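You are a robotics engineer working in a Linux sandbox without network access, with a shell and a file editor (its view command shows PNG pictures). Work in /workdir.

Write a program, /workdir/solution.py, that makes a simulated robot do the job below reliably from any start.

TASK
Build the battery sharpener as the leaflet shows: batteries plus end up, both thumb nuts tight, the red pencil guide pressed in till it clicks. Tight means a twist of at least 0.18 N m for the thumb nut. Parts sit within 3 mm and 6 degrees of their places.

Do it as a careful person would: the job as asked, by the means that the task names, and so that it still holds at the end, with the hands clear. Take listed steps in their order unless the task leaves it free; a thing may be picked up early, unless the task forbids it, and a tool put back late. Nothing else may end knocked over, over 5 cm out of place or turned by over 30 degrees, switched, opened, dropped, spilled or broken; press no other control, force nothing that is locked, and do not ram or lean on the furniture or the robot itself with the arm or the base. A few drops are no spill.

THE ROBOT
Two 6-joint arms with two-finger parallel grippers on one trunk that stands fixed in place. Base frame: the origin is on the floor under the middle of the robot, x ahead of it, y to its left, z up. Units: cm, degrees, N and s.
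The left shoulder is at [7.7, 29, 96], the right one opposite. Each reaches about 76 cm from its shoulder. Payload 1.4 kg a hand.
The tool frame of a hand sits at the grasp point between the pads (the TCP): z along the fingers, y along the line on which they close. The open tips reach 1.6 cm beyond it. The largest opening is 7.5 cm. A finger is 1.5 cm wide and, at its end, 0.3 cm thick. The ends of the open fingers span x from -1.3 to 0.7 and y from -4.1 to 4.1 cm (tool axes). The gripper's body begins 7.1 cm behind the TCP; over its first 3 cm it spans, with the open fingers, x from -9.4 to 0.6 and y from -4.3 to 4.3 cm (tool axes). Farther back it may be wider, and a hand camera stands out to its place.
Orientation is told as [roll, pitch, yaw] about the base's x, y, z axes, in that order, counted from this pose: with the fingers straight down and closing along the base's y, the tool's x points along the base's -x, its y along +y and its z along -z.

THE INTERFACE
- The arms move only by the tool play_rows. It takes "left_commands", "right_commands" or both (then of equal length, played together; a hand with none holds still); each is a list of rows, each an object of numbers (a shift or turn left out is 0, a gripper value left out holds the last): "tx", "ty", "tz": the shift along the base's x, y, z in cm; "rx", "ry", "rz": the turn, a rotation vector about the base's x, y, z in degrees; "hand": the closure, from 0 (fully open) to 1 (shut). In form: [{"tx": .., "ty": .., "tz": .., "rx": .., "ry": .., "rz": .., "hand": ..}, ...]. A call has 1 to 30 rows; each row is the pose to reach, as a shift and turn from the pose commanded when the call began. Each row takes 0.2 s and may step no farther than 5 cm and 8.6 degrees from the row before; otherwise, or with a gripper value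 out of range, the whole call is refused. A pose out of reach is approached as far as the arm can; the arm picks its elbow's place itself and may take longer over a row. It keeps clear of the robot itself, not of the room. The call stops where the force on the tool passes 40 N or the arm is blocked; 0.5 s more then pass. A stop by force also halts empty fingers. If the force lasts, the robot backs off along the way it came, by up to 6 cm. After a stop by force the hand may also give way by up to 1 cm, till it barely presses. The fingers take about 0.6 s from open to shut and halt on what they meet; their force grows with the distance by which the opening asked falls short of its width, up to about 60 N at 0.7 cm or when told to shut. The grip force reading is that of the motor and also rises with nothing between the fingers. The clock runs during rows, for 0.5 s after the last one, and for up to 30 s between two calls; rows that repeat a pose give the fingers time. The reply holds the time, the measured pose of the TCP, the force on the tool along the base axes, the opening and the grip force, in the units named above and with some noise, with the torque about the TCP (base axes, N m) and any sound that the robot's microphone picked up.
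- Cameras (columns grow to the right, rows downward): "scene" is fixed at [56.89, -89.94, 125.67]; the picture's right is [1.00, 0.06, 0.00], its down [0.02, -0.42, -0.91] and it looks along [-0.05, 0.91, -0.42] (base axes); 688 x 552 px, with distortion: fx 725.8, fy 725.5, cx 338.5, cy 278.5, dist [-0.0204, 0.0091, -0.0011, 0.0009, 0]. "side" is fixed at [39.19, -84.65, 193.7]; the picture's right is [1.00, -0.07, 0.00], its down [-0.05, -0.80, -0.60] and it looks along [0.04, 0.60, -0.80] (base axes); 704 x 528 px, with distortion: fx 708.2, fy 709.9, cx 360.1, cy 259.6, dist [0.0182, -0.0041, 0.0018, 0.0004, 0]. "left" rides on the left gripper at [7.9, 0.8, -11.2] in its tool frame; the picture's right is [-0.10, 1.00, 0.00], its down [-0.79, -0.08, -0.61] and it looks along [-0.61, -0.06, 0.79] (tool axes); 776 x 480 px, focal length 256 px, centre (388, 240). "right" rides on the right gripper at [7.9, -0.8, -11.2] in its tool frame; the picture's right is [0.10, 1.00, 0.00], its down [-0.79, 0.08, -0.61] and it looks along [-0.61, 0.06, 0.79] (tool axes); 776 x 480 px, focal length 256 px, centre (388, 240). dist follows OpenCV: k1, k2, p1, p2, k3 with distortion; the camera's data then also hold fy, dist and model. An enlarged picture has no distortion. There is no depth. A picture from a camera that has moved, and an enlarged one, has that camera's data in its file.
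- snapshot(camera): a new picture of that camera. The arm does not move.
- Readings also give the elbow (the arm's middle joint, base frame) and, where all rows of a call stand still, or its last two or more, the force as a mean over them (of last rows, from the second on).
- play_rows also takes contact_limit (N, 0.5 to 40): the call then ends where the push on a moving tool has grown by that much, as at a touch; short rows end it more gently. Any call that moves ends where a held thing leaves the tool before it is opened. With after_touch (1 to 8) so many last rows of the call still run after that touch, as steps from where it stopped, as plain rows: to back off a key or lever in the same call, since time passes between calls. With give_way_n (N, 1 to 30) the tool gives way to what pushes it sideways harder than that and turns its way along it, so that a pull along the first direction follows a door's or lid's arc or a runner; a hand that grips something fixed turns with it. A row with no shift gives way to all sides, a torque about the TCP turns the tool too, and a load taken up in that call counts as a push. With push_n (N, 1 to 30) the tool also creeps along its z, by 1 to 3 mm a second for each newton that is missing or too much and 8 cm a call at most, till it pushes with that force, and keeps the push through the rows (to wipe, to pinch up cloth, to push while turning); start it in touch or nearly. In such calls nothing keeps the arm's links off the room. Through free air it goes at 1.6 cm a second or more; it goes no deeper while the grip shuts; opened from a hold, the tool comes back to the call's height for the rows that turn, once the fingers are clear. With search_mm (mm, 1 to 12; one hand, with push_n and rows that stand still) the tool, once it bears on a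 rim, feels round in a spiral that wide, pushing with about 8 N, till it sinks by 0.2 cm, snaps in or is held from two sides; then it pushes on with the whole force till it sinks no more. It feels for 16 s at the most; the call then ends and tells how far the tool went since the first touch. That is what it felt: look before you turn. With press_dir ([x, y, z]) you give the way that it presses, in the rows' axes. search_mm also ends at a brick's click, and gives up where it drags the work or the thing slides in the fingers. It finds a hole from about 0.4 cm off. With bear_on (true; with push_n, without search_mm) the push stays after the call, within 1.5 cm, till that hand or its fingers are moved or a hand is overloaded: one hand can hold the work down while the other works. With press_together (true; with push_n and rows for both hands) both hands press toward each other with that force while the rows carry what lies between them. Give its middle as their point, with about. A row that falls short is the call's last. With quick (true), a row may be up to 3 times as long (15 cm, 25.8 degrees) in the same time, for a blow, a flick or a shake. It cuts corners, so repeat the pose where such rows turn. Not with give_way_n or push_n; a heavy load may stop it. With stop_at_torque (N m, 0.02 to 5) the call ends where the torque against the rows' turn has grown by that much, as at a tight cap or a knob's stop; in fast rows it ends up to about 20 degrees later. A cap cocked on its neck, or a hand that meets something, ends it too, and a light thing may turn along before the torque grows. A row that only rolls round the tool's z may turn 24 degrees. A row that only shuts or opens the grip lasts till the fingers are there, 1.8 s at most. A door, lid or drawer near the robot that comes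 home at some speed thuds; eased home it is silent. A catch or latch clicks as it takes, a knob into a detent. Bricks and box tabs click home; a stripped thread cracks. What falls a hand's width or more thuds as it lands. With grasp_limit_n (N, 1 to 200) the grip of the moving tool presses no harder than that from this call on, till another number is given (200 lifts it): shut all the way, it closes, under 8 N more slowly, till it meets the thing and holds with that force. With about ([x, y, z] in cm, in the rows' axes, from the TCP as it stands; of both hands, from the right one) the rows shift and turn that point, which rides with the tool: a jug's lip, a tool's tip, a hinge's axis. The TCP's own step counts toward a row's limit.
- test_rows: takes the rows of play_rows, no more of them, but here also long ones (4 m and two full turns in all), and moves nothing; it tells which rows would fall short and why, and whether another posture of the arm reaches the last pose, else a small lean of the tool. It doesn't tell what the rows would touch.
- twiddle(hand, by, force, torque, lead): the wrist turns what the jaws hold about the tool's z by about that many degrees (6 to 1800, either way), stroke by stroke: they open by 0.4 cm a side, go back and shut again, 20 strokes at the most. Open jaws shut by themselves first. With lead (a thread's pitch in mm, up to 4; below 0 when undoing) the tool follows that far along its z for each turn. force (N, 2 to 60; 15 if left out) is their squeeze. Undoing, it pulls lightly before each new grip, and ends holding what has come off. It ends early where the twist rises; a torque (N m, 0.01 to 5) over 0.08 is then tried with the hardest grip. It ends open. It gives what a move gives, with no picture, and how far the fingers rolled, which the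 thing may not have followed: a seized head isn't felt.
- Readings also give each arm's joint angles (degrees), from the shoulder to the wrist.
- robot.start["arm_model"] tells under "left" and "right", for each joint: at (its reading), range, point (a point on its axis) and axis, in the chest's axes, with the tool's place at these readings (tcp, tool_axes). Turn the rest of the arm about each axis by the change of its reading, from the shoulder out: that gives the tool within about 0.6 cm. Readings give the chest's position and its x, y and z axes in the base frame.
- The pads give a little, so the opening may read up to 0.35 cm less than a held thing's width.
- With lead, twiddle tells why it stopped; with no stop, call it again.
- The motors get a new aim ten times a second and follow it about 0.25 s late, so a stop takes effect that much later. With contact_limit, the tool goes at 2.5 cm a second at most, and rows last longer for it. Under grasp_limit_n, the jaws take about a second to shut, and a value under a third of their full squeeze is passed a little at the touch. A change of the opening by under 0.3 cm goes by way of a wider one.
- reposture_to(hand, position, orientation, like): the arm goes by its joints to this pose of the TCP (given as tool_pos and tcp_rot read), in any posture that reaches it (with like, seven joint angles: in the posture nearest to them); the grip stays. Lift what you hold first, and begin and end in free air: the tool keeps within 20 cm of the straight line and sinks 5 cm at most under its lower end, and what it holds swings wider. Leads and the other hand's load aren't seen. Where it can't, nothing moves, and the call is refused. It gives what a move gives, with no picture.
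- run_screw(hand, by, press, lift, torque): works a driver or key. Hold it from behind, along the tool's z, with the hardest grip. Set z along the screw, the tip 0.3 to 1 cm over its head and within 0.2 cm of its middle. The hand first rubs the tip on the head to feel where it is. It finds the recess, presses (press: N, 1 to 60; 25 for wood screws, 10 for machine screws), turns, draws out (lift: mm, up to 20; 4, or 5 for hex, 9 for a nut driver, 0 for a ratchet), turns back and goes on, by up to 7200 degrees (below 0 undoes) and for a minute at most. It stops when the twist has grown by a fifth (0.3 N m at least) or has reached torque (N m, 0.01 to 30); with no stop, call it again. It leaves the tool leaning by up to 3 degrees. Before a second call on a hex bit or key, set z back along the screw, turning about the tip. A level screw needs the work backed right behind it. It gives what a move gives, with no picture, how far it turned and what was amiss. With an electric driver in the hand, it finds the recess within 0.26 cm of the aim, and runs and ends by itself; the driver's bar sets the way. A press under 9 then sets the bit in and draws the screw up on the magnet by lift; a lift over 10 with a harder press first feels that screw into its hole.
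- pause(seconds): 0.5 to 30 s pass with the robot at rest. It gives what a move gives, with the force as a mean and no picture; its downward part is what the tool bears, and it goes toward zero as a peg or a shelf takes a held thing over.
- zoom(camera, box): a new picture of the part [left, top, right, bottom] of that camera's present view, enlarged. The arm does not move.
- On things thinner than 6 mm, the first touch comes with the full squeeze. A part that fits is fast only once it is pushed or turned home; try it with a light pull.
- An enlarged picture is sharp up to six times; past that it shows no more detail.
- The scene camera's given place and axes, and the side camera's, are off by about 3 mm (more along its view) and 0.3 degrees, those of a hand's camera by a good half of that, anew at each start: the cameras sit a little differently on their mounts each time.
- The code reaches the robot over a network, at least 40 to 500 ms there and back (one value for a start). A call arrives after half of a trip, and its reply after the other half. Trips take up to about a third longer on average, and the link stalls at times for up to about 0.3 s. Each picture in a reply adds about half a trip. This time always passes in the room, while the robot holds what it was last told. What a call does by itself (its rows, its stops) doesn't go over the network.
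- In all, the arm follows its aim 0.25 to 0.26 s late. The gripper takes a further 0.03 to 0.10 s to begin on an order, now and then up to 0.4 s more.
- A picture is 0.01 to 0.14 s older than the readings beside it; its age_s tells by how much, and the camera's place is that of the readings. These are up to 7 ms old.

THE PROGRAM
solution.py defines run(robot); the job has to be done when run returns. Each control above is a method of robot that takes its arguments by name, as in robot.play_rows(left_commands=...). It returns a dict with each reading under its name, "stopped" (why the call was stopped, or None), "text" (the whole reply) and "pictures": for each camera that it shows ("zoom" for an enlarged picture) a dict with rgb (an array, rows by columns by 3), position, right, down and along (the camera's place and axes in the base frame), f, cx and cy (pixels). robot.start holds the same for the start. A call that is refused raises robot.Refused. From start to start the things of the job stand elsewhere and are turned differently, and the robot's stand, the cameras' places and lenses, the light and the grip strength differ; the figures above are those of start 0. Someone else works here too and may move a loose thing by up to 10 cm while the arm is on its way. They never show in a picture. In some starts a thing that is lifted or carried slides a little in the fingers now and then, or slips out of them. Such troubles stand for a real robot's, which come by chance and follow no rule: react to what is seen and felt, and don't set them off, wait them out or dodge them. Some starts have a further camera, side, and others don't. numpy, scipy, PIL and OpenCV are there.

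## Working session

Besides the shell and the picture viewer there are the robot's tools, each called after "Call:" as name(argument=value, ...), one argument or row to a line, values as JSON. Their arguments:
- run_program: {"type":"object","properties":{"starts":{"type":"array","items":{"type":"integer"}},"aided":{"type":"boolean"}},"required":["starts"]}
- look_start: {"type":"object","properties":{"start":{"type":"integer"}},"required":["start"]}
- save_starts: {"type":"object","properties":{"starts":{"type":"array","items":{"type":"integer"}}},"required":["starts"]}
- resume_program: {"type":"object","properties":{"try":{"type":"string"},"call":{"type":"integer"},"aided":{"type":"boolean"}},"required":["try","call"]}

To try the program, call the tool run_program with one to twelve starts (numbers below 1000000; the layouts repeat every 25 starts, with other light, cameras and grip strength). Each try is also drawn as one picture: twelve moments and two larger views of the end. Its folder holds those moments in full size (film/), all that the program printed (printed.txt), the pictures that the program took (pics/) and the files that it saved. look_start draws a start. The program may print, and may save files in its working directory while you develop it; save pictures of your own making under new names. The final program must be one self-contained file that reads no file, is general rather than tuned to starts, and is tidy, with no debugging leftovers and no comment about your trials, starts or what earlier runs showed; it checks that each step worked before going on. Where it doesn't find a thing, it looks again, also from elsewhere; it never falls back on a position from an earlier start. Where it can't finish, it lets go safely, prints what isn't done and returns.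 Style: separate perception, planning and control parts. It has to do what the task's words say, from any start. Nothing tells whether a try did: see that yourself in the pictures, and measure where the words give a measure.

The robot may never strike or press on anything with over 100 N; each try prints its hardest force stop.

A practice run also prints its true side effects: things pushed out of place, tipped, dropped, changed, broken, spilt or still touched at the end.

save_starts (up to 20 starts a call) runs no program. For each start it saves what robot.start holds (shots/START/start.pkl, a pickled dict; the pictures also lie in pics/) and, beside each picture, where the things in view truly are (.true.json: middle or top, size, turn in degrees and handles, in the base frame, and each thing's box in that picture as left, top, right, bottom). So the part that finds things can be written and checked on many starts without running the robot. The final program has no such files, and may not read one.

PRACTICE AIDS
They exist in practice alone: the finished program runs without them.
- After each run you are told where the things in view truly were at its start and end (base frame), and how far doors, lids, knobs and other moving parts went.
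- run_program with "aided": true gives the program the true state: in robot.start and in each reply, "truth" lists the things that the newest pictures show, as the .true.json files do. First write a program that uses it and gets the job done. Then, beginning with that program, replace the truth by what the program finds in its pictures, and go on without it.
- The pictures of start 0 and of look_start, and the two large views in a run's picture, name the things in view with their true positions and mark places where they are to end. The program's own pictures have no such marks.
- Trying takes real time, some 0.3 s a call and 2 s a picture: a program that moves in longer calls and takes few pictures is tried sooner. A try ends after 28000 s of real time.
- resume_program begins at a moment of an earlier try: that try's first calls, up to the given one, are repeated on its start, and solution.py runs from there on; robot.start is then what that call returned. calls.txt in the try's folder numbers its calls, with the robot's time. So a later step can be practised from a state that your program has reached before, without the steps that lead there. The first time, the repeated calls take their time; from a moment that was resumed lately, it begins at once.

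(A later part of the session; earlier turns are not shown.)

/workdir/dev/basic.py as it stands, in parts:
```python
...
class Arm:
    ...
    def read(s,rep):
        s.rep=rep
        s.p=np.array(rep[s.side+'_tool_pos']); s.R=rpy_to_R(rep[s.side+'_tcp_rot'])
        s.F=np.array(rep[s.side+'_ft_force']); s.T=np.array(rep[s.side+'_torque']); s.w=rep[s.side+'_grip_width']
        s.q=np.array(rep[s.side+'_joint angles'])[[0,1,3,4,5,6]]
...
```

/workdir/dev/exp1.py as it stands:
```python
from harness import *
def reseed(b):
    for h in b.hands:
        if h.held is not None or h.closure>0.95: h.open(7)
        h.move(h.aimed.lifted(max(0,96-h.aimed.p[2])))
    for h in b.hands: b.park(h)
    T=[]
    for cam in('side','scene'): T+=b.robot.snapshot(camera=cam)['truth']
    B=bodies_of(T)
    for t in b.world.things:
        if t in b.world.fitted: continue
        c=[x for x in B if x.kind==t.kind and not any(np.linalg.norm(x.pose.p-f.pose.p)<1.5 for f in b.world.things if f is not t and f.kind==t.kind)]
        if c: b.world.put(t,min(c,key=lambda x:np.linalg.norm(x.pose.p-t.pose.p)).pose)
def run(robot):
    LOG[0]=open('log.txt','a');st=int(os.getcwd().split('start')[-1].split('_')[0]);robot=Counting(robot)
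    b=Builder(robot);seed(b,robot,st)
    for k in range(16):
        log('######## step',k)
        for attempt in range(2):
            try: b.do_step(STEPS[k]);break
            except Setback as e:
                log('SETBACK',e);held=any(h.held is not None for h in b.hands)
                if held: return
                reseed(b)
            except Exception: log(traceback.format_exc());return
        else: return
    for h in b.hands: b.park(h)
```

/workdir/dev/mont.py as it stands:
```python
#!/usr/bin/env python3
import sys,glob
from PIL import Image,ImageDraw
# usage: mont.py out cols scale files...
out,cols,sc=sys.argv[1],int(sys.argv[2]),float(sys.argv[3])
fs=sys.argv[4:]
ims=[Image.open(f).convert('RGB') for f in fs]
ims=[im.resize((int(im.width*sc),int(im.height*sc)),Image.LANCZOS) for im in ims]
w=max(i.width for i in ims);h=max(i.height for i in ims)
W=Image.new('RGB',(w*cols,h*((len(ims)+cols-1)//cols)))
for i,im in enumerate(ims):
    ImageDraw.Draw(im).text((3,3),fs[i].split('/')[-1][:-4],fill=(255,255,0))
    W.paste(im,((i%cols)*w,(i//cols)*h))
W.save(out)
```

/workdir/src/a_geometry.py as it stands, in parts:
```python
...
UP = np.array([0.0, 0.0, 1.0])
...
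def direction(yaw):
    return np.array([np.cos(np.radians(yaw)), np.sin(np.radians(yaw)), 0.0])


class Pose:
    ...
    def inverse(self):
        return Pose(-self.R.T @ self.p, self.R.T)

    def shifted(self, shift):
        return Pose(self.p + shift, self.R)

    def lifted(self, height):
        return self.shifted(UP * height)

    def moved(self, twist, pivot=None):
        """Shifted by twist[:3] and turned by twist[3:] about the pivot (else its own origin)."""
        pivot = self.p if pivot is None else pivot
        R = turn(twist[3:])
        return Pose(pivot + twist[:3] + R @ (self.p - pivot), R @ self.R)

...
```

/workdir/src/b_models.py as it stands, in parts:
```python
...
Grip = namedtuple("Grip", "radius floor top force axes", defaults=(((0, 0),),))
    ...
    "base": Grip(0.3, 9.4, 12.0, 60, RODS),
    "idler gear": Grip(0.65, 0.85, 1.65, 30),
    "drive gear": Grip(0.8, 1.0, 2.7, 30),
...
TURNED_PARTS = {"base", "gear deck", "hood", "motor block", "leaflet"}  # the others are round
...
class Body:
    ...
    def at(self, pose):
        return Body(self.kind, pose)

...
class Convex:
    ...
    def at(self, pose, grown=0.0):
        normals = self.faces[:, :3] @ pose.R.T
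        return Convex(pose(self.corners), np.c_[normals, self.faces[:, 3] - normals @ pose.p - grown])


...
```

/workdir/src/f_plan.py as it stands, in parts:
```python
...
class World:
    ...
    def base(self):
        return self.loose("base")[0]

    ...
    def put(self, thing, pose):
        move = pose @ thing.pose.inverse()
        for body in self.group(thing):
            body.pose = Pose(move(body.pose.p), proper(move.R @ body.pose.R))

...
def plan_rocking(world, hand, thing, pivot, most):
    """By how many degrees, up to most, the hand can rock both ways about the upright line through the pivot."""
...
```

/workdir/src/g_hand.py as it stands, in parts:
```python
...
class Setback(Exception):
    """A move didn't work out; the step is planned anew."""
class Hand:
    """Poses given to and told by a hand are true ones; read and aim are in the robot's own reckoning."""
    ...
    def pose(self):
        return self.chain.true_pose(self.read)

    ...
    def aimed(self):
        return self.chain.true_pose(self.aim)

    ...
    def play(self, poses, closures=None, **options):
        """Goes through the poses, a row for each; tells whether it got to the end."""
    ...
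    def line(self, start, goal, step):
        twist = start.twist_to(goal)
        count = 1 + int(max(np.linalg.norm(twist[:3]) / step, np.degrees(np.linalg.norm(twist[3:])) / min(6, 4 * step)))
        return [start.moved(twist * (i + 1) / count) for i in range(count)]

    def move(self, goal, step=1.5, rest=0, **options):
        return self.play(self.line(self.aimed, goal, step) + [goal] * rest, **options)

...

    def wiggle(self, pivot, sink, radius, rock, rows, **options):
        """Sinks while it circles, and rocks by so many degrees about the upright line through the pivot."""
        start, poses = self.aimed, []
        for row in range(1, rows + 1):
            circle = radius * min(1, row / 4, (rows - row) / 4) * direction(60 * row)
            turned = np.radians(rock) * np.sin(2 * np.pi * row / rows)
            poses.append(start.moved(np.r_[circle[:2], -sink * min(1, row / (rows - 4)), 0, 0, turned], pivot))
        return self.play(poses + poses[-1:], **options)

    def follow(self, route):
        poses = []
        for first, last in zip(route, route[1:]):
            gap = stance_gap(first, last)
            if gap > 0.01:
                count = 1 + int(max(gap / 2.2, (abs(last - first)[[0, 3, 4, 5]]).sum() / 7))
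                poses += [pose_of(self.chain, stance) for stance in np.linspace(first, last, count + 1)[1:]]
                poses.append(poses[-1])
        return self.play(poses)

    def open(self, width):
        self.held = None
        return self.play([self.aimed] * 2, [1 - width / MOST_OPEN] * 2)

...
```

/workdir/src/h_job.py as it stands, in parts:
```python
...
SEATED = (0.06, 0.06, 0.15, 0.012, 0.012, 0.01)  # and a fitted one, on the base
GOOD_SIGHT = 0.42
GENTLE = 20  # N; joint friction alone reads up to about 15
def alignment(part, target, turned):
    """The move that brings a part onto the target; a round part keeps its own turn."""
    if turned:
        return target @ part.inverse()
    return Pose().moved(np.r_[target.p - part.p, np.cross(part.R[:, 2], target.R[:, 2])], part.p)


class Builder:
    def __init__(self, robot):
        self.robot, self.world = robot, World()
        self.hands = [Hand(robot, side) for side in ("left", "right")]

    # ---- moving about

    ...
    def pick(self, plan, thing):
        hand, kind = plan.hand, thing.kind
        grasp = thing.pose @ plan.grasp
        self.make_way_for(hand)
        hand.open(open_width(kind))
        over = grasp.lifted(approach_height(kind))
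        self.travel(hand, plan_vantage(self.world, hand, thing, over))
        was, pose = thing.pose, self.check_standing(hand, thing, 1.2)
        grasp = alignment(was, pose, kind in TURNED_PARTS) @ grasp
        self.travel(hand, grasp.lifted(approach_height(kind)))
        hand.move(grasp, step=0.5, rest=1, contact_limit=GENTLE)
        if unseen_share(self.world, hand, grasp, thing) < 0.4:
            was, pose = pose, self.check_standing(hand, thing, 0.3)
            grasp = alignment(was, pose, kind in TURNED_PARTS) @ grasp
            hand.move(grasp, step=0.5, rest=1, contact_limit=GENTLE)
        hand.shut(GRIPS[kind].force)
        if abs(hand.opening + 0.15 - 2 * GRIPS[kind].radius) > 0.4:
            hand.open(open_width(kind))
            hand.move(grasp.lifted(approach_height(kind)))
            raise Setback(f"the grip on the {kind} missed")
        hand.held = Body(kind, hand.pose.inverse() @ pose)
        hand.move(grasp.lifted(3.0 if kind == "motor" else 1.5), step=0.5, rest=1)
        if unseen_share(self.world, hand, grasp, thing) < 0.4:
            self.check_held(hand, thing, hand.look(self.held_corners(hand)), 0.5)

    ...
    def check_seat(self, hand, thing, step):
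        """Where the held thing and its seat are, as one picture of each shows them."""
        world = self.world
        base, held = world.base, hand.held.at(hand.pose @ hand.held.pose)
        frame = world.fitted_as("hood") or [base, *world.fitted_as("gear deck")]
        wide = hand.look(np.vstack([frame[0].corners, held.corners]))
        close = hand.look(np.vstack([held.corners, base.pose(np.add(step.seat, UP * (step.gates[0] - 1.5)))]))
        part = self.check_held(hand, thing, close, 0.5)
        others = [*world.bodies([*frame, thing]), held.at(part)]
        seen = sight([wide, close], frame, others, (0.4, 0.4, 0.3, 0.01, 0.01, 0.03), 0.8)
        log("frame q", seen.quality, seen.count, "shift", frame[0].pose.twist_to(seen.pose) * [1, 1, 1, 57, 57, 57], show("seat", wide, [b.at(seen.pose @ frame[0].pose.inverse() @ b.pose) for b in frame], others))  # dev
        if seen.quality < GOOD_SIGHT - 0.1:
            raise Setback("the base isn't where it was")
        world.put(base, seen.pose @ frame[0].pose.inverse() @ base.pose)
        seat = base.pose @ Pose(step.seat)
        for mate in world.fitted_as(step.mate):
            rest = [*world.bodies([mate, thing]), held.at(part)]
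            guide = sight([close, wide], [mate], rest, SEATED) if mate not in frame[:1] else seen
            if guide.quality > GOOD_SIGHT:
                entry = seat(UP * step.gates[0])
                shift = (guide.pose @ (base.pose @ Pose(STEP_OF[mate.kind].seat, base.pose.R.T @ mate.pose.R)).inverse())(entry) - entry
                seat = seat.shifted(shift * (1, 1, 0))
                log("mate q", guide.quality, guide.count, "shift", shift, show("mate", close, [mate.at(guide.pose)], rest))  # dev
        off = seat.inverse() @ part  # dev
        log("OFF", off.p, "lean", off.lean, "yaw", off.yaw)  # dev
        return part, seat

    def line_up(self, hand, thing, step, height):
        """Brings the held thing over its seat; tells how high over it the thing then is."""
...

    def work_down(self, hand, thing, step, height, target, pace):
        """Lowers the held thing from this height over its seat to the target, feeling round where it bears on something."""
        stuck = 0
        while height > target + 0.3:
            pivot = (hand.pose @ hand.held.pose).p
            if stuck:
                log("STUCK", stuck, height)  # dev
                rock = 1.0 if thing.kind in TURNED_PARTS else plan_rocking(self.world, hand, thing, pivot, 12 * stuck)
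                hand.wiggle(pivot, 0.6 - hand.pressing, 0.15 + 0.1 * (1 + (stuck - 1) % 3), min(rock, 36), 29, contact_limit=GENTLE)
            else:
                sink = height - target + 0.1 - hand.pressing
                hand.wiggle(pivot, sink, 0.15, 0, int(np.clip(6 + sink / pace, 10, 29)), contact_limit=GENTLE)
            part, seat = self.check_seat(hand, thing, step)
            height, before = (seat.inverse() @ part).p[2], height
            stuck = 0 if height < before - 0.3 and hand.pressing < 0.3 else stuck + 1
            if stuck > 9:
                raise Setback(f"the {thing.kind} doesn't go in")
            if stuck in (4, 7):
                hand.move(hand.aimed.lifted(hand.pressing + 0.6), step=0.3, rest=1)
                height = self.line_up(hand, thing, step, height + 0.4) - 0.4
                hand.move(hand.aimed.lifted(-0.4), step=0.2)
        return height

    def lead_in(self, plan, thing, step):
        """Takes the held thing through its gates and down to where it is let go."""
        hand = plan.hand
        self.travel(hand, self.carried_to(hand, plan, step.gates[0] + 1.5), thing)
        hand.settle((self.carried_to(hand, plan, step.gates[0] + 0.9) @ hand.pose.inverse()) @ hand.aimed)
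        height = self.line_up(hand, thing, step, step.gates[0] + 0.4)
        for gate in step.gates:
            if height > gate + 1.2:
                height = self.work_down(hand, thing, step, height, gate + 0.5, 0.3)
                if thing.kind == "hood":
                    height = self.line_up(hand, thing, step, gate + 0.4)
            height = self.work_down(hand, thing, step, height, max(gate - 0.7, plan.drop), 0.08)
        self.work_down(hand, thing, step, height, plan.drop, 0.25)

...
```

Call:
run_program(
  starts=[3,0,9],
  aided=true,
)

```text
start 3: the program ran to its end; ended at 1025 s after 543 calls; force stops 0; side effects: bs hood is still touched; picture: runs/014_start3/film.png
truly, at the start (base frame, cm): sharpener base middle [51.5, -9.6, 80.0], turned -76.0 degrees; drive gear middle [39.7, 5.0, 75.7], turned -84.0 degrees; idler gear middle [29.5, 6.3, 74.8], turned -66.0 degrees; spacer middle [46.0, 6.5, 75.0], turned -82.0 degrees; spacer middle [48.5, 18.3, 75.0], turned -74.0 degrees; spacer middle [35.0, 23.2, 75.0], turned -91.0 degrees; gear deck middle [61.3, 19.5, 74.9], turned -73.0 degrees; motor middle [48.3, 31.7, 77.8], turned -106.0 degrees; cutter head middle [30.4, -19.5, 77.0], turned -62.0 degrees; shavings cup middle [32.7, -34.0, 76.7], turned -69.0 degrees; ring gear middle [33.6, -45.9, 74.7], turned -79.0 degrees; battery middle [57.2, -24.4, 76.5], turned -121.0 degrees; battery middle [45.0, -23.7, 76.5], turned -123.0 degrees; sharpener hood middle [57.3, -38.8, 79.4], turned -74.0 degrees; thumb nut middle [44.4, -34.9, 74.7], turned -78.0 degrees; thumb nut middle [44.4, -45.3, 74.7], turned -71.0 degrees
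truly, at the end (base frame, cm): sharpener base middle [39.7, -8.8, 80.0], turned -90.0 degrees; drive gear middle [39.6, -4.4, 77.3], turned -79.0 degrees; idler gear middle [39.6, -8.4, 76.4], turned -27.0 degrees; spacer middle [39.7, -0.6, 76.6], turned -129.0 degrees; spacer middle [43.3, -11.2, 76.6], turned -120.0 degrees; spacer middle [36.1, -11.2, 76.6], turned -154.0 degrees; gear deck middle [39.7, -6.3, 78.5], turned -90.0 degrees; motor middle [39.7, -10.4, 79.0], turned 150.0 degrees; cutter head middle [39.6, -4.4, 81.4], turned -39.0 degrees; shavings cup middle [39.8, -4.3, 80.7], turned -9.0 degrees; ring gear middle [39.8, -4.3, 83.5], turned -10.0 degrees; battery middle [41.8, -15.5, 78.1], turned 10.0 degrees; battery middle [37.5, -15.5, 78.1], turned -159.0 degrees; sharpener hood middle [40.0, -9.0, 82.6], turned -90.0 degrees; thumb nut middle [44.4, -34.9, 74.7], turned -78.0 degrees; thumb nut middle [44.4, -45.3, 74.7], turned -71.0 degrees

start 0: the program ran to its end; ended at 1180 s after 621 calls; force stops 0; side effects: bs hood is still touched; picture: runs/014_start0/film.png
truly, at the start (base frame, cm): sharpener base middle [44.9, 5.2, 80.0], turned -24.0 degrees; drive gear middle [24.8, 8.6, 75.7], turned -75.0 degrees; idler gear middle [23.8, 30.6, 74.8], turned -38.0 degrees; spacer middle [31.1, 3.1, 75.0], turned -38.0 degrees; spacer middle [27.8, 16.7, 75.0], turned -27.0 degrees; spacer middle [18.9, 13.0, 75.0], turned -48.0 degrees; gear deck middle [37.0, 26.9, 74.9], turned -28.0 degrees; motor middle [23.6, 39.0, 77.8], turned -38.0 degrees; cutter head middle [41.3, -13.9, 77.0], turned -19.0 degrees; shavings cup middle [51.4, -13.5, 76.7], turned -34.0 degrees; ring gear middle [61.2, -24.9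, 74.7], turned -29.0 degrees; battery middle [59.3, 7.2, 76.5], turned -16.0 degrees; battery middle [64.2, 1.7, 76.5], turned -25.0 degrees; sharpener hood middle [75.8, -6.5, 79.4], turned -39.0 degrees; thumb nut middle [63.5, -17.2, 74.7], turned -19.0 degrees; thumb nut middle [70.2, -18.5, 74.7], turned -36.0 degrees
truly, at the end (base frame, cm): sharpener base middle [41.5, 3.0, 80.1], turned -90.0 degrees; drive gear middle [41.5, 7.4, 77.4], turned -100.0 degrees; idler gear middle [41.5, 3.5, 76.5], turned 19.0 degrees; spacer middle [41.6, 11.2, 76.6], turned 0.0 degrees; spacer middle [45.1, 0.5, 76.6], turned -11.0 degrees; spacer middle [37.9, 0.6, 76.6], turned -54.0 degrees; gear deck middle [41.6, 5.5, 78.6], turned -90.0 degrees; motor middle [41.6, 1.4, 79.0], turned -80.0 degrees; cutter head middle [41.5, 7.3, 81.4], turned 10.0 degrees; shavings cup middle [41.6, 7.2, 80.7], turned -1.0 degrees; ring gear middle [41.6, 7.2, 83.5], turned 19.0 degrees; battery middle [43.6, -3.6, 78.1], turned -81.0 degrees; battery middle [39.2, -3.6, 78.1], turned -30.0 degrees; sharpener hood middle [42.1, 2.8, 82.8], turned -91.0 degrees; thumb nut middle [63.5, -17.2, 74.7], turned -19.0 degrees; thumb nut middle [70.2, -18.5, 74.7], turned -36.0 degrees

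start 9: the program ran to its end; ended at 99 s after 54 calls; force stops 0; side effects: none; picture: runs/014_start9/film.png
truly, at the start (base frame, cm): sharpener base middle [56.8, 1.9, 80.0], turned -90.0 degrees; drive gear middle [39.5, 11.0, 75.7], turned -117.0 degrees; idler gear middle [43.7, 21.4, 74.8], turned -128.0 degrees; spacer middle [48.6, 10.6, 75.0], turned -106.0 degrees; spacer middle [62.8, 20.5, 75.0], turned -57.0 degrees; spacer middle [67.4, 21.1, 75.0], turned -70.0 degrees; gear deck middle [64.0, 32.1, 74.9], turned -78.0 degrees; motor middle [51.6, 43.2, 77.8], turned -99.0 degrees; cutter head middle [50.9, -11.0, 77.0], turned -101.0 degrees; shavings cup middle [44.5, -20.5, 76.7], turned -119.0 degrees; ring gear middle [46.4, -28.9, 74.7], turned -88.0 degrees; battery middle [57.7, -12.6, 76.5], turned -64.0 degrees; battery middle [52.8, -22.7, 76.5], turned -87.0 degrees; sharpener hood middle [65.0, -25.9, 79.4], turned -89.0 degrees; thumb nut middle [53.4, -30.2, 74.7], turned -115.0 degrees; thumb nut middle [53.2, -38.4, 74.7], turned -91.0 degrees
truly, at the end (base frame, cm): sharpener base middle [42.6, -4.5, 80.0], turned -100.0 degrees; drive gear middle [39.5, 11.0, 75.7], turned -117.0 degrees; idler gear middle [43.8, 21.3, 74.8], turned -128.0 degrees; spacer middle [48.6, 10.6, 75.0], turned -106.0 degrees; spacer middle [62.8, 20.5, 75.0], turned -57.0 degrees; spacer middle [67.4, 21.1, 75.0], turned -70.0 degrees; gear deck middle [64.0, 32.1, 74.9], turned -78.0 degrees; motor middle [51.6, 43.2, 77.8], turned -99.0 degrees; cutter head middle [50.9, -11.0, 77.0], turned -101.0 degrees; shavings cup middle [44.5, -20.5, 76.7], turned -119.0 degrees; ring gear middle [46.4, -28.9, 74.7],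 turned -88.0 degrees; battery middle [57.7, -12.6, 76.5], turned -64.0 degrees; battery middle [52.8, -22.7, 76.5], turned -87.0 degrees; sharpener hood middle [65.0, -25.9, 79.4], turned -89.0 degrees; thumb nut middle [53.4, -30.2, 74.7], turned -115.0 degrees; thumb nut middle [53.2, -38.4, 74.7], turned -91.0 degrees
```

```bash
cd /workdir; cat > dev/steps.sh <<'E'
#!/bin/bash
# one line per plan / trouble
grep "==\|STUCK\|SETBACK\|Error\|AFTER\|##### end" $1/log.txt | sed -e 's/^\[ *[0-9]* //' -e 's/\] / /' | awk '/STUCK/{printf " S%s@%s",$3,$4;next} /AFTER/{sub(/^c[0-9]+ AFTER [a-z ]+/,"");printf " A:%s",$0;next} {printf "\n%s",$0} END{print ""}' | sed -e 's/  */ /g' | cut -c1-${2:-220}
E
chmod +x dev/steps.sh; dev/steps.sh runs/014_start3; dev/steps.sh runs/014_start0; cut -c7-200 runs/014_start9/log.txt | sed -n '24,45p'
```

```text
c2 == base to [40. -9. 74.] -90.00 left 0.72 (-46.0, 42.0)
c20 == idler gear direct right 1.30 [54. 0.] [90. 0.] 0 A:0.72 259 [ 0.04 0.02 -0.03] 21
c56 == drive gear direct right 0.10 [46. 14.] [50. 14.] 0 A:0.74 370 [ 0.12 -0.05 0.13] 35
c85 == spacer direct left 2.09 [-32. 7.] [-80. 7.] 0 A:0.67 293 [0.01 0.06 0.07] 53
c122 == spacer direct left 4.47 [-14. 28.] [-60. 28.] 1.50 A:0.72 266 [-0.12 -0.06 0.13] 69
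c154 == spacer direct left 3.82 [-11. 21.] [-60. 21.] 2.00 A:0.75 255 [-0.06 0.04 0.12] 83
c183 == gear deck [35.5 10.5 74. ] left 1.59 [-33. 28.] [-25. 28.] 0
c200 == gear deck direct right 1.93 [25. 7.] [0. 7.] 0.00 A:0.80 509 [-0.1 -0.14 0.39] 106
c237 == cutter head direct right 0.05 [18. 7.] [40. 7.] 0 A:0.67 471 [ 0. -0.03 0.27] 121
c263 == motor [31. 3. 74.] left 3.01 [4. 7.] [-50. 7.] 0
c282 == motor direct right 4.05 [50. 7.] [0. 7.] 0 A:0.72 202 [-0.2 -0.08 0.26] 151
c319 == shavings cup direct right 0.11 [-9. 14.] [50. 14.] 0 A:0.76 259 [-0.03 -0.14 0.18] 173
c352 == ring gear direct right 1.67 [-29. 7.] [40. 7.] 0 S1@0.63 A:0.84 120 [0.12 0.16 0.18] 198
c389 == battery direct right 3.55 [-71. 28.] [60. 28.] 0 A:0.70 280 [-0.07 -0.14 0.2 ] 210
c416 == battery direct right 1.32 [7. 7.] [-30. 7.] 0 A:0.62 312 [-0.03 -0.04 0.37] 224
c445 == hood direct right 3.47 [16. 14.] [ 0. 14.] 0 S1@1.52 S2@1.49 S3@1.48 S4@1.47 S5@1.58 S6@1.57 S7@1.77 S8@1.58 S9@1.59
c543 SETBACK the hood doesn't go in

c2 == base to [41.5 3. 74. ] -90.00 left 0.51 (6.0, 14.000000000000002)
c20 == idler gear direct left 4.37 [ 2. -8.] [60. -8.] 0 A:0.73 251 [0.1 0.08 0.03] 17
c46 == drive gear direct right 0.10 [75. 14.] [50. 14.] 0 A:0.71 388 [ 0.03 -0.06 0.13] 33
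c80 == spacer direct right 2.50 [52. 21.] [90. 21.] 0 A:0.71 287 [-0.02 0.11 0.11] 47
c109 == spacer direct left 3.60 [-57. 14.] [-40. 14.] 2.50 A:0.75 243 [0. 0.02 0.1 ] 59
c137 == spacer [46. 22.5 74. ] left 5.24 [-8. -8.] [-10. -8.] 0
c151 == spacer direct left 3.47 [-10. 14.] [-50. 14.] 2.50 A:0.77 242 [-0.02 -0. 0.09] 74
c177 == gear deck direct left 1.98 [42. 7.] [-20. 7.] 0.00 S1@7.28 S2@7.35 S3@7.38 S4@7.36 A:0.79 431 [-0.02 0.02 0.22] 112
c243 == cutter head direct right 0.54 [21. 21.] [49. 21.] 0 A:0.74 406 [-0.06 -0.02 0.13] 124
c267 == motor [46. 39. 74.] left 3.05 [22. 7.] [10. 7.] 0
c286 == motor direct left 3.99 [10. 7.] [-21. 7.] 0 A:0.72 230 [-0.07 0.03 0.19] 151
c318 == shavings cup direct right 0.54 [16. 21.] [50. 21.] 0 A:0.75 260 [ 0. -0.15 0.02] 176
c355 == ring gear direct right 2.17 [ 1. 21.] [49. 21.] 0 A:0.85 125 [-0.02 -0.19 0.08] 192
c382 == battery [44.5 16.5 74. ] left 0.20 [-26. 28.] [-20. 28.] 0
c402 == battery direct left 0.90 [-19. 14.] [-91. 14.] 0 A:0.68 299 [-0.06 0.08 0.12] 211
c431 == battery [44.5 16.5 74. ] left 0.64 [-25. 42.] [-20. 42.] 0
c448 == battery direct left 0.76 [-19. 7.] [-30. 7.] 0 A:0.64 311 [-0.04 -0.03 0.13] 228
c474 == hood [49. 24. 74.] right 4.52 [51. 70.] [24. 70.] 0
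c494 == hood direct left 3.33 [13. 14.] [-11. 14.] 0 S1@2.30 S2@2.02 S1@1.88 S2@1.82 S3@1.74 S4@1.65 S5@1.92 S6@1.89 S7@1.79 S8@1.83 S9@1.98
c621 SETBACK the hood doesn't go in
c21] == idler gear direct left 3.82 [-8. -8.] [60. -8.] 0
c22]    . l 2 to [39.93 -6.34 89.48] err [-1.36  0.97 -0.16] 4.8deg F [-1.  1. -1.] T [ 0.01 -0.03  0.02] w 3.03   
c23]    . l 29 to [43.72 21.4  78.86] err [-1.82  1.04 -0.06] 4.5deg F [-5.  1.  1.] T [0.04 0.03 0.01] w 3.03   
c24]    . l 2 to [43.72 21.4  78.86] err [ 0.14 -0.02 -0.01] 0.5deg F [-5.  1.  1.] T [ 0.    0.03 -0.01] w 3.03   
c25] standing idler gear q 0.76 237 shift [-0.13  0.02 -0.08] lean 0.33 6
c26]    . l 2 to [43.6  21.41 78.78] err [ 0.13 -0.02 -0.12] 0.6deg F [2. 0. 0.] T [-0.07  0.01 -0.03] w 3.03   
c27]    . l 6 to [43.6  21.41 76.45] err [ 0.24 -0.07 -0.1 ] 0.6deg F [-4.  1.  1.] T [-0.01  0.03 -0.01] w 3.03 {'contact_limit': 20}  
c28] standing idler gear q 0.65 270 shift [ 0.03  0.01 -0.11] lean 0.07 7
c29]    . l 2 to [43.61 21.42 76.42] err [ 0.25 -0.09 -0.15] 0.5deg F [-0.  1.  1.] T [-0.03  0.02  0.  ] w 3.03 {'contact_limit': 20}  
c30]    . l 3 to [43.61 21.42 76.42] err [ 0.24 -0.04 -0.18] 0.4deg F [ 0. -0.  1.] T [ 0.02 -0.02  0.02] w 2.60 {'grasp_limit_n': 30}  
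c31]    . l 2 to [43.61 21.42 76.42] err [ 0.26 -0.06 -0.19] 0.4deg F [-0.  0.  1.] T [ 0.02  0.01 -0.03] w 3.09   
c32]    . l 2 to [43.61 21.42 78.75] err [ 0.31 -0.03 -0.35] 0.4deg F [ 4. -1.  0.] T [-0.06 -0.02  0.  ] w 3.09   
c32] SETBACK the grip on the idler gear missed
c33]    . l 12 to [43.61 21.42 96.  ] err [ 0.17 -0.01 -4.82] 0.6deg F [-1.  0. -0.] T [0.01 0.01 0.02] w 3.09   
c34]    . r 1 to [ 27. -42.  99.] err [ 0.15  0.07 -0.  ] 0.2deg F [ 0.  0. -0.] T [0.01 0.06 0.  ] w 7.49   
c35]    . l 16 to [27. 42. 99.] err [ 0.26 -0.02 -4.83] 0.5deg F [2. 1. 1.] T [0.02 0.01 0.07] w 3.09   
c36]    . l 4 to [27. 42. 99.] err [-0.1  -0.19 -0.14] 0.2deg F [-0.  1. -2.] T [-0.02 -0.02 -0.01] w 3.09   
c38] == idler gear direct left 3.84 [-8. -8.] [60. -8.] 0
c39]    . l 2 to [27. 42. 99.] err [-0.08 -0.18 -0.14] 0.3deg F [ 0.  1. -1.] T [-0.02 -0.02  0.04] w 3.09   
c40]    . l 19 to [43.72 21.4  78.86] err [-0.17  0.04 -0.3 ] 0.5deg F [-6.  1.  1.] T [-0.04 -0.04 -0.03] w 3.09   
c41] standing idler gear q 0.80 238 shift [-0.16  0.12 -0.05] lean 0.36 8
c42]    . l 2 to [43.58 21.51 78.81] err [-0.05 -0.01 -0.29] 0.3deg F [-2. -0. -0.] T [ 0.02 -0.04 -0.01] w 3.09   
```

```bash
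cd /workdir; awk '{c=$0; sub(/^\[ *[0-9]+ c/,"",c); if (c+0>=458 && c+0<520) print}' runs/014_start3/log.txt | grep -v "frame q" | cut -c7-175 | sed -e "s/{'contact_limit': 20}//" -e 's/pinch.*\] / /' -e 's/  */ /g'| tail -58
```

```text
c465] held hood q 0.85 390 change [-0. -0. 0. -0. -0. 0.] 232
c465] OFF [-0.04 -0.09 10.86] lean 0.26 yaw -0.16
c466] . r 11 to [38.68 -4.52 97.91] err [-0.06 0.37 -0.16] 0.2deg F [ 1. 1. -1.] T [ 0.11 -0.01 0.03] w 3.53 
c468] held hood q 0.85 388 change [ 0. -0. -0. 0.02 0.01 0.01] 234
c468] OFF [ 0.02 0.03 10.94] lean 0.24 yaw -0.12
c469] . r 22 to [38.68 -4.53 96.67] err [ 0.02 0.29 -0.19] 0.3deg F [ 2. 2. -0.] T [ 0.09 -0.03 0.04] w 3.53 
c471] held hood q 0.86 390 change [-0. -0. 0. -0. -0. 0.] 236
c471] OFF [ 0.07 -0.03 9.62] lean 0.43 yaw -0.18
c472] . r 17 to [38.68 -4.53 93.45] err [ 0.03 0.34 -0.32] 0.4deg F [-1. -1. -3.] T [ 0.07 -0.01 -0.02] w 3.53 
c474] held hood q 0.87 390 change [ 0. -0. -0. -0. 0.01 0. ] 238
c474] OFF [ 0.04 -0.13 6.17] lean 1.21 yaw -0.31
c476] held hood q 0.87 390 change [-0. 0. -0. 0.01 -0. -0. ] 240
c476] OFF [ 0.01 -0.11 6.15] lean 1.44 yaw -0.36
c477] . r 11 to [38.7 -4.8 93.81] err [ 0.01 0.32 -0.21] 0.4deg F [ 4. 2. -1.] T [ 0.09 -0.08 -0.02] w 3.53 
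c479] held hood q 0.87 388 change [ 0. -0.01 0. 0.03 0.02 0. ] 242
c479] OFF [ 0.03 -0.01 6.45] lean 0.48 yaw -0.06
c480] . r 22 to [38.69 -4.81 92.56] err [-0.04 0.25 -0.27] 0.7deg F [ 1. 2. -1.] T [ 0.06 -0.01 -0.02] w 3.53 
c482] held hood q 0.87 390 change [-0. 0. -0. -0.03 -0.02 -0.01] 244
c482] OFF [ 0.18 -0.19 5.26] lean 0.12 yaw 0.07
c483] . r 15 to [38.69 -4.81 90.1 ] err [-0.01 0.27 -0.17] 0.6deg F [ 1. 1. -2.] T [ 0.02 -0.01 0.02] w 3.53 
c485] held hood q 0.87 390 change [ 0.01 -0. -0. 0. 0.06 -0.02] 246
c485] OFF [ 0.19 -0.3 2.97] lean 0.95 yaw 0.08
c487] held hood q 0.87 390 change [ 0. 0. -0. 0. -0. 0.] 248
c487] OFF [ 0.19 -0.34 3.01] lean 1.53 yaw 0.06
c488] . r 12 to [39.33 -4.63 89.9 ] err [ 0.07 0.29 -0.14] 0.5deg F [-3. -2. -3.] T [ 0.11 -0.03 -0.01] w 3.53 
c490] held hood q 0.87 390 change [ 0. -0. -0. 0.01 0.01 0. ] 250
c490] OFF [-0.08 0.07 2.89] lean 0.69 yaw -0.25
c491] . r 11 to [39.36 -4.69 89.84] err [ 0.04 0.27 -0.16] 0.4deg F [ 1. 1. -2.] T [ 0.07 -0.05 0.01] w 3.53 
c493] held hood q 0.87 390 change [-0. 0. -0. -0. -0. -0.] 252
c493] OFF [0.04 0.01 2.81] lean 0.41 yaw 0.19
c494] . r 22 to [39.36 -4.69 88.63] err [ 0. 0.31 -0.19] 0.4deg F [ 3. 2. -1.] T [ 0.01 -0.02 0.01] w 3.53 
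c496] held hood q 0.87 388 change [-0. -0. 0. 0.02 -0.01 0. ] 254
c496] OFF [0.03 0.02 1.6 ] lean 0.53 yaw 0.22
c497] . r 18 to [39.36 -4.69 87.73] err [0.1 0.22 0.37] 0.4deg F [ 1. 3. 10.] T [-0.6 0.23 -0.01] w 3.52 
c499] held hood q 0.87 389 change [ 0.05 -0.15 -0.1 0.8 0.4 -0.16] 256
c499] OFF [0.2 0.11 1.52] lean 1.44 yaw 0.27
c499] STUCK 1 1.52
c500] . r 30 to [39.35 -4.7 87.53] err [0.23 0.3 0.46] 0.7deg F [ 1. 4. 10.] T [-0.72 0.26 -0.13] w 3.54 
c502] held hood q 0.87 389 change [ 0.07 -0.19 -0.14 1.13 0.34 0.12] 258
c502] OFF [0.24 0.2 1.49] lean 2.17 yaw -0.42
c502] STUCK 2 1.49
c503] . r 30 to [39.35 -4.7 87.38] err [0.25 0.41 0.5 ] 0.9deg F [-3. -0. 10.] T [-0.62 0.06 -0.08] w 3.54 
c505] held hood q 0.87 383 change [ 0.04 -0.1 -0.08 0.65 0.18 0.15] 260
c505] OFF [0.22 0.23 1.48] lean 2.73 yaw -0.63
c505] STUCK 3 1.48
c506] . r 30 to [39.35 -4.7 87.28] err [0.32 0.45 0.45] 0.8deg F [-6. 1. 11.] T [-0.8 0. -0.08] w 3.56 
c508] held hood q 0.87 389 change [ 0.02 -0.08 -0.08 0.49 0.1 0.05] 262
c508] OFF [0.25 0.27 1.46] lean 3.18 yaw -0.45
c509] . r 5 to [39.34 -4.7 88.35] err [ 0.23 0.46 -0.15] 0.4deg F [-2. -3. -3.] T [ 0.11 -0.09 0.04] w 3.56 
c511] held hood q 0.87 387 change [-0.03 0.01 0.02 -0.01 -0.21 0.07] 264
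c511] OFF [ 0.23 -0.04 1.71] lean 2.76 yaw -0.62
c512] . r 11 to [39.4 -5.02 88.7 ] err [ 0. 0.33 -0.21] 0.5deg F [-0. 0. -4.] T [ 0.13 -0.02 -0.01] w 3.53 
c514] held hood q 0.87 383 change [ 0. 0.02 0.02 -0.13 -0.01 0.04] 266
c514] OFF [ 0.2 -0.27 1.72] lean 0.35 yaw -0.39
c515] . r 11 to [39.57 -4.82 88.82] err [-0.13 0.28 -0.22] 0.6deg F [ 2. 2. -1.] T [ 0.09 -0.03 0.01] w 3.53 
c517] held hood q 0.87 382 change [ 0. 0.01 0. -0.04 0. 0.02] 268
c517] OFF [ 0.1 -0.16 1.85] lean 0.33 yaw 0.01
c518] . r 11 to [39.62 -4.79 88.83] err [-0.02 0.23 -0.24] 0.7deg F [-1. 0. -2.] T [ 0.09 0.01 -0.02] w 3.53 
```

```bash
cd /workdir; awk '{c=$0; sub(/^\[ *[0-9]+ c/,"",c); if (c+0>=458 && c+0<506) print}' runs/014_start3/log.txt | grep "frame q" | cut -c7-175 | sed -e 's/  */ /g'; python3 dev/mont.py /tmp/m.png 2 1 runs/014_start3/ov/{235,241,255}* runs/014_start0/ov/$(ls runs/014_start0/ov | tail -1)
```

```text
c459] frame q 0.74 539 shift [-0.29 -0.41 0.04 -1.33 -1.36 -0.26] 229
c462] frame q 0.78 523 shift [-0.01 0.08 0.01 0.21 0.24 0.12] 231
c465] frame q 0.78 519 shift [ 0.09 -0.08 0. 0.04 -0. -0.11] 233
c468] frame q 0.77 527 shift [-0.06 0.06 -0.01 -0.1 -0.01 0.05] 235
c471] frame q 0.78 509 shift [ 0.06 0.04 0.04 0.25 -0.03 0. ] 237
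c474] frame q 0.78 400 shift [ 0.08 0.11 0.14 0.73 -0.3 0.17] 239
c476] frame q 0.78 400 shift [-0.01 0.01 0.02 0.22 -0.05 0.06] 241
c479] frame q 0.77 426 shift [-0.01 0.03 0.04 0.28 -0.03 0.11] 243
c482] frame q 0.76 356 shift [ 0.01 -0.01 -0.09 -0.45 0.23 -0.13] 245
c485] frame q 0.82 170 shift [ 0.02 0.06 -0.07 0.05 0.99 0.02] 247
c487] frame q 0.84 168 shift [-0.01 0. -0.04 0.01 0.58 0.02] 249
c490] frame q 0.85 176 shift [ 0. -0.02 -0.08 0.08 0.48 -0.07] 251
c493] frame q 0.83 174 shift [-0.03 0.03 0.01 0.04 0.25 0.07] 253
c496] frame q 0.84 168 shift [ 0.01 0.03 -0.04 0.04 0.09 0.04] 255
c499] frame q 0.83 170 shift [-0.01 -0.08 -0.14 0.08 0.08 -0.17] 257
c502] frame q 0.85 172 shift [-0.03 -0.02 -0.02 0.05 0.12 0.06] 259
c505] frame q 0.83 172 shift [-0. -0.02 -0.02 0.03 0.08 -0.05] 261
```

View /tmp/m.png

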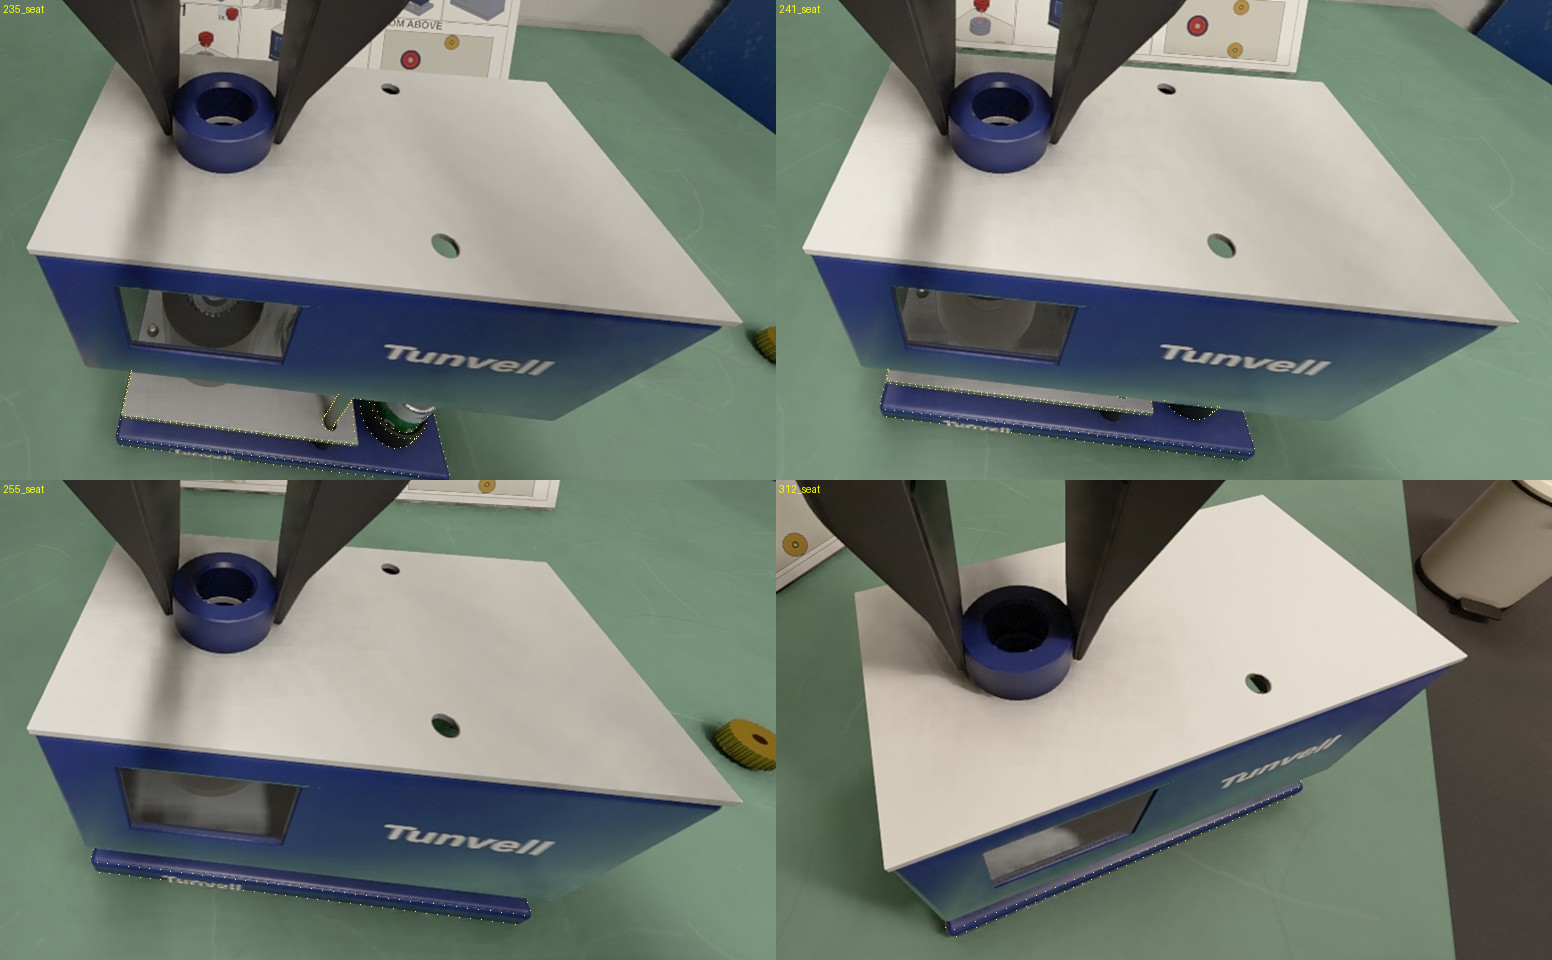

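```bash
cd /workdir; python3 - <<'E'
s=open('src/g_hand.py').read()
old=s[s.index("    def wiggle("):s.index("    def follow(")]
new='''    def reach(self, goal, **options):
        """Moves slowly to the goal, and makes up for the way that it falls short."""
        if self.move(goal, step=0.5, rest=1, **options) and np.linalg.norm(goal.p - self.pose.p) > 0.12:
            self.move(self.aimed.shifted(0.8 * (goal.p - self.pose.p)), rest=1, **options)

    def sinking(self, start, sink, radius, rows):
        """Poses that go down from start, swaying from side to side in ever new directions."""
        return [start.shifted(radius * min(1, (rows - row) / 3) * np.sin(1.3 * row) * direction(25 * row)
                              - UP * sink * min(1, row / (rows - 3))) for row in range(1, rows + 1)]

'''
s=s.replace(old,new)
open('src/g_hand.py','w').write(s)

s=open('src/b_models.py').read()
s=s.replace('"idler gear": Grip(0.65, 0.85,','"idler gear": Grip(0.65, 0.95,')
open('src/b_models.py','w').write(s)

s=open('src/h_job.py').read()
s=s.replace('''        hand.move(grasp, step=0.5, rest=1, contact_limit=GENTLE)
        if unseen''','''        hand.reach(grasp, contact_limit=GENTLE)
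        if unseen''')
s=s.replace('''            grasp = alignment(was, pose, kind in TURNED_PARTS) @ grasp
            hand.move(grasp, step=0.5, rest=1, contact_limit=GENTLE)
''','''            grasp = alignment(was, pose, kind in TURNED_PARTS) @ grasp
            hand.move(hand.aimed.shifted(grasp.p - hand.pose.p), rest=1, contact_limit=GENTLE)
''')
old=s[s.index("    def work_down("):s.index("    def lead_in(")]
new='''    def feel_round(self, hand, thing):
        """Dabs the held thing down at spots and turns round the present one, till it sinks in."""
        pivot, level = (hand.pose @ hand.held.pose).p, hand.pose.p[2]
        start = hand.aimed.lifted(hand.pressing)
        rock = 1.0 if thing.kind in TURNED_PARTS else plan_rocking(self.world, hand, thing, pivot, 15)
        for dab in range(1, 13):
            spot = start.moved(np.r_[0.09 * np.sqrt(dab) * direction(137.5 * dab), 0, 0, np.radians(rock) * np.sin(dab)], pivot)
            free = hand.aimed.shifted(UP * (start.p[2] + 0.35 - hand.aimed.p[2]))
            hand.play([free, *hand.line(free, spot.lifted(0.3), 1.0), *hand.sinking(spot.lifted(0.3), 0.8, 0.12, 9)],
                      contact_limit=GENTLE)
            if hand.pose.p[2] < level - 0.25:
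                log("DAB", dab)  # dev
                return

    def work_down(self, hand, thing, step, height, target, pace):
        """Lowers the held thing from this height over its seat to the target, feeling round where it bears on something."""
        stuck = 0
        while height > target + 0.3:
            if stuck > 4:
                raise Setback(f"the {thing.kind} doesn't go in")
            if stuck > 1:
                hand.move(hand.aimed.lifted(hand.pressing + 0.6), step=0.3, rest=1)
                self.line_up(hand, thing, step, height + 0.4)
                hand.play(hand.sinking(hand.aimed, 0.9, 0.12, 12), contact_limit=GENTLE)
            if not stuck:
                sink = height - target + 0.1 - hand.pressing
                hand.play(hand.sinking(hand.aimed, sink, 0.17, int(np.clip(6 + sink / pace, 10, 30))), contact_limit=GENTLE)
            elif stuck == 1 or hand.pressing > 0.2:
                log("STUCK", stuck, height)  # dev
                self.feel_round(hand, thing)
            part, seat = self.check_seat(hand, thing, step)
            height, before = (seat.inverse() @ part).p[2], height
            stuck = 0 if height < before - 0.25 and hand.pressing < 0.3 and not hand.stopped else stuck + 1
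        return height

'''
s=s.replace(old,new)
s=s.replace('''        base, held = world.base, hand.held.at(hand.pose @ hand.held.pose)
''','''        base, held = world.base, hand.held.at(hand.pose @ hand.held.pose)
        world.put(base, self.anchor or base.pose)
''')
s=s.replace('''others, (0.4, 0.4, 0.3, 0.01, 0.01, 0.03), 0.8)''','''others, ANCHORED if self.anchor else FIRST_SEEN, 0.8)''')
s=s.replace('''GOOD_SIGHT =''','''FIRST_SEEN = (0.5, 0.5, 0.4, 0.02, 0.02, 0.03)  # and the base, to a hand that has just come
ANCHORED = (0.3, 0.3, 0.3, 0.004, 0.004, 0.02)  # and to one that has seen it from there before
GOOD_SIGHT =''')
s=s.replace('''        self.hands = [Hand(robot, side) for side in ("left", "right")]
''','''        self.hands = [Hand(robot, side) for side in ("left", "right")]
        self.anchor = None
''')
s=s.replace('''        height = self.line_up(hand, thing, step, step.gates[0] + 0.4)
''','''        self.anchor = None
        height = self.line_up(hand, thing, step, step.gates[0] + 0.4)
        self.anchor = self.world.base.pose
''')
open('src/h_job.py','w').write(s)
E
sed -i 's/^    for k in range(16):/    for k in PLAN.get(st,range(16)):/; s/^def reseed/PLAN={}\ndef reseed/' dev/exp1.py
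```

```text
(no output)
```

Call:
run_program(
  starts=[3,0,9],
  aided=true,
)

```text
start 3: the simulator could not run this start; take another

start 0: the simulator could not run this start; take another

start 9: the simulator could not run this start; take another
```

```bash
cd /workdir; ls runs | tail -5; ls runs/015* 2>/dev/null | head -20; tail -3 runs/015*/log.txt | cut -c1-200; python3 -c "import solution"; free -m; df -h . | tail -1; ps aux --sort=-%cpu | head -5 | cut -c1-150
```

```text
014_start3
014_start9
015_start0
015_start3
015_start9
runs/015_start0:
log.txt
ov
pics
printed.txt
solution.py

runs/015_start3:
log.txt
ov
pics
printed.txt
solution.py

runs/015_start9:
log.txt
ov
pics
printed.txt
solution.py
               total        used        free      shared  buff/cache   available
Mem:            3991         338        3563          13         314        3653
Swap:              0           0           0
/dev/vda        252G  2.7G   79G   4% /
USER       PID %CPU %MEM    VSZ   RSS TTY      STAT START   TIME COMMAND
root         1  0.5  0.3  67800 13204 ?        S<Ll 17:15   1:06 /process_api --firecracker-init --addr 0.0.0.0:2024 --max-ws-buffer-size 32768 --bloc
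root      2802  0.3  0.0      0     0 ?        I    19:04   0:18 [kdamond.0]
root        41  0.1  0.0      0     0 ?        SN   17:15   0:19 [khugepaged]tail: option used in invalid context -- 3
```

```bash
cd /workdir; for s in 3 0 9; do tail -n 2 runs/015_start$s/log.txt | cut -c1-200; cat runs/015_start$s/printed.txt | tail -n 3; dev/steps.sh runs/015_start$s 150; done
```

```text
[ 134 c59] frame q 0.78 453 shift [ 0.02  0.01 -0.01  0.04 -0.   -0.04] 17
[ 134 c59] OFF [-0.05 -0.02  0.78] lean 0.39 yaw 66.04

c2 == base to [40. -9. 74.] -90.00 left 0.72 (-46.0, 42.0)
c20 == idler gear direct right 1.18 [54. 0.] [90. 0.] 0
c27 SETBACK the idler gear isn't where it was
c34 == idler gear direct right 1.19 [47. 0.] [90. 0.] 0
[ 130 c59]    . r 5 to [24.49  8.02 78.37] err [-0.01 -0.08 -0.16] 0.3deg F [ 0.  0. -2.] T [0.02 0.02 0.02] w 1.53   
[ 131 c60] held drive gear q 0.71 239 change [-0.14 -0.04  0.08 -0.23 -0.54 -0.04] pinch [0.04 0.   1.33] 20

c2 == base to [41.5 3. 74. ] -90.00 left 0.51 (6.0, 14.000000000000002)
c20 == idler gear direct left 4.29 [ 2. -8.] [60. -8.] 0 A:0.72 244 [ 0.07 0.1 -0.08] 17
c46 == drive gear direct right 0.10 [75. 14.] [50. 14.] 0
[ 132 c61]    . r 14 to [39.27 10.69 80.72] err [ 0.08 -0.11  0.09] 0.3deg F [-4. -6.  0.] T [0.01 0.03 0.04] w 3.38   
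[ 133 c62] standing drive gear q 0.68 349 shift [-0.12  0.14 -0.12] lean 0.31 22

c2 == base to [43. -4.5 74. ] -100.00 left 0.68 (-50.0, 35.0)
c22 == idler gear direct left 3.71 [-8. -8.] [60. -8.] 0 A:0.75 251 [ 0.02 -0.07 0.07] 21
c56 == drive gear direct right 0.07 [53. 14.] [40. 14.] 0
```

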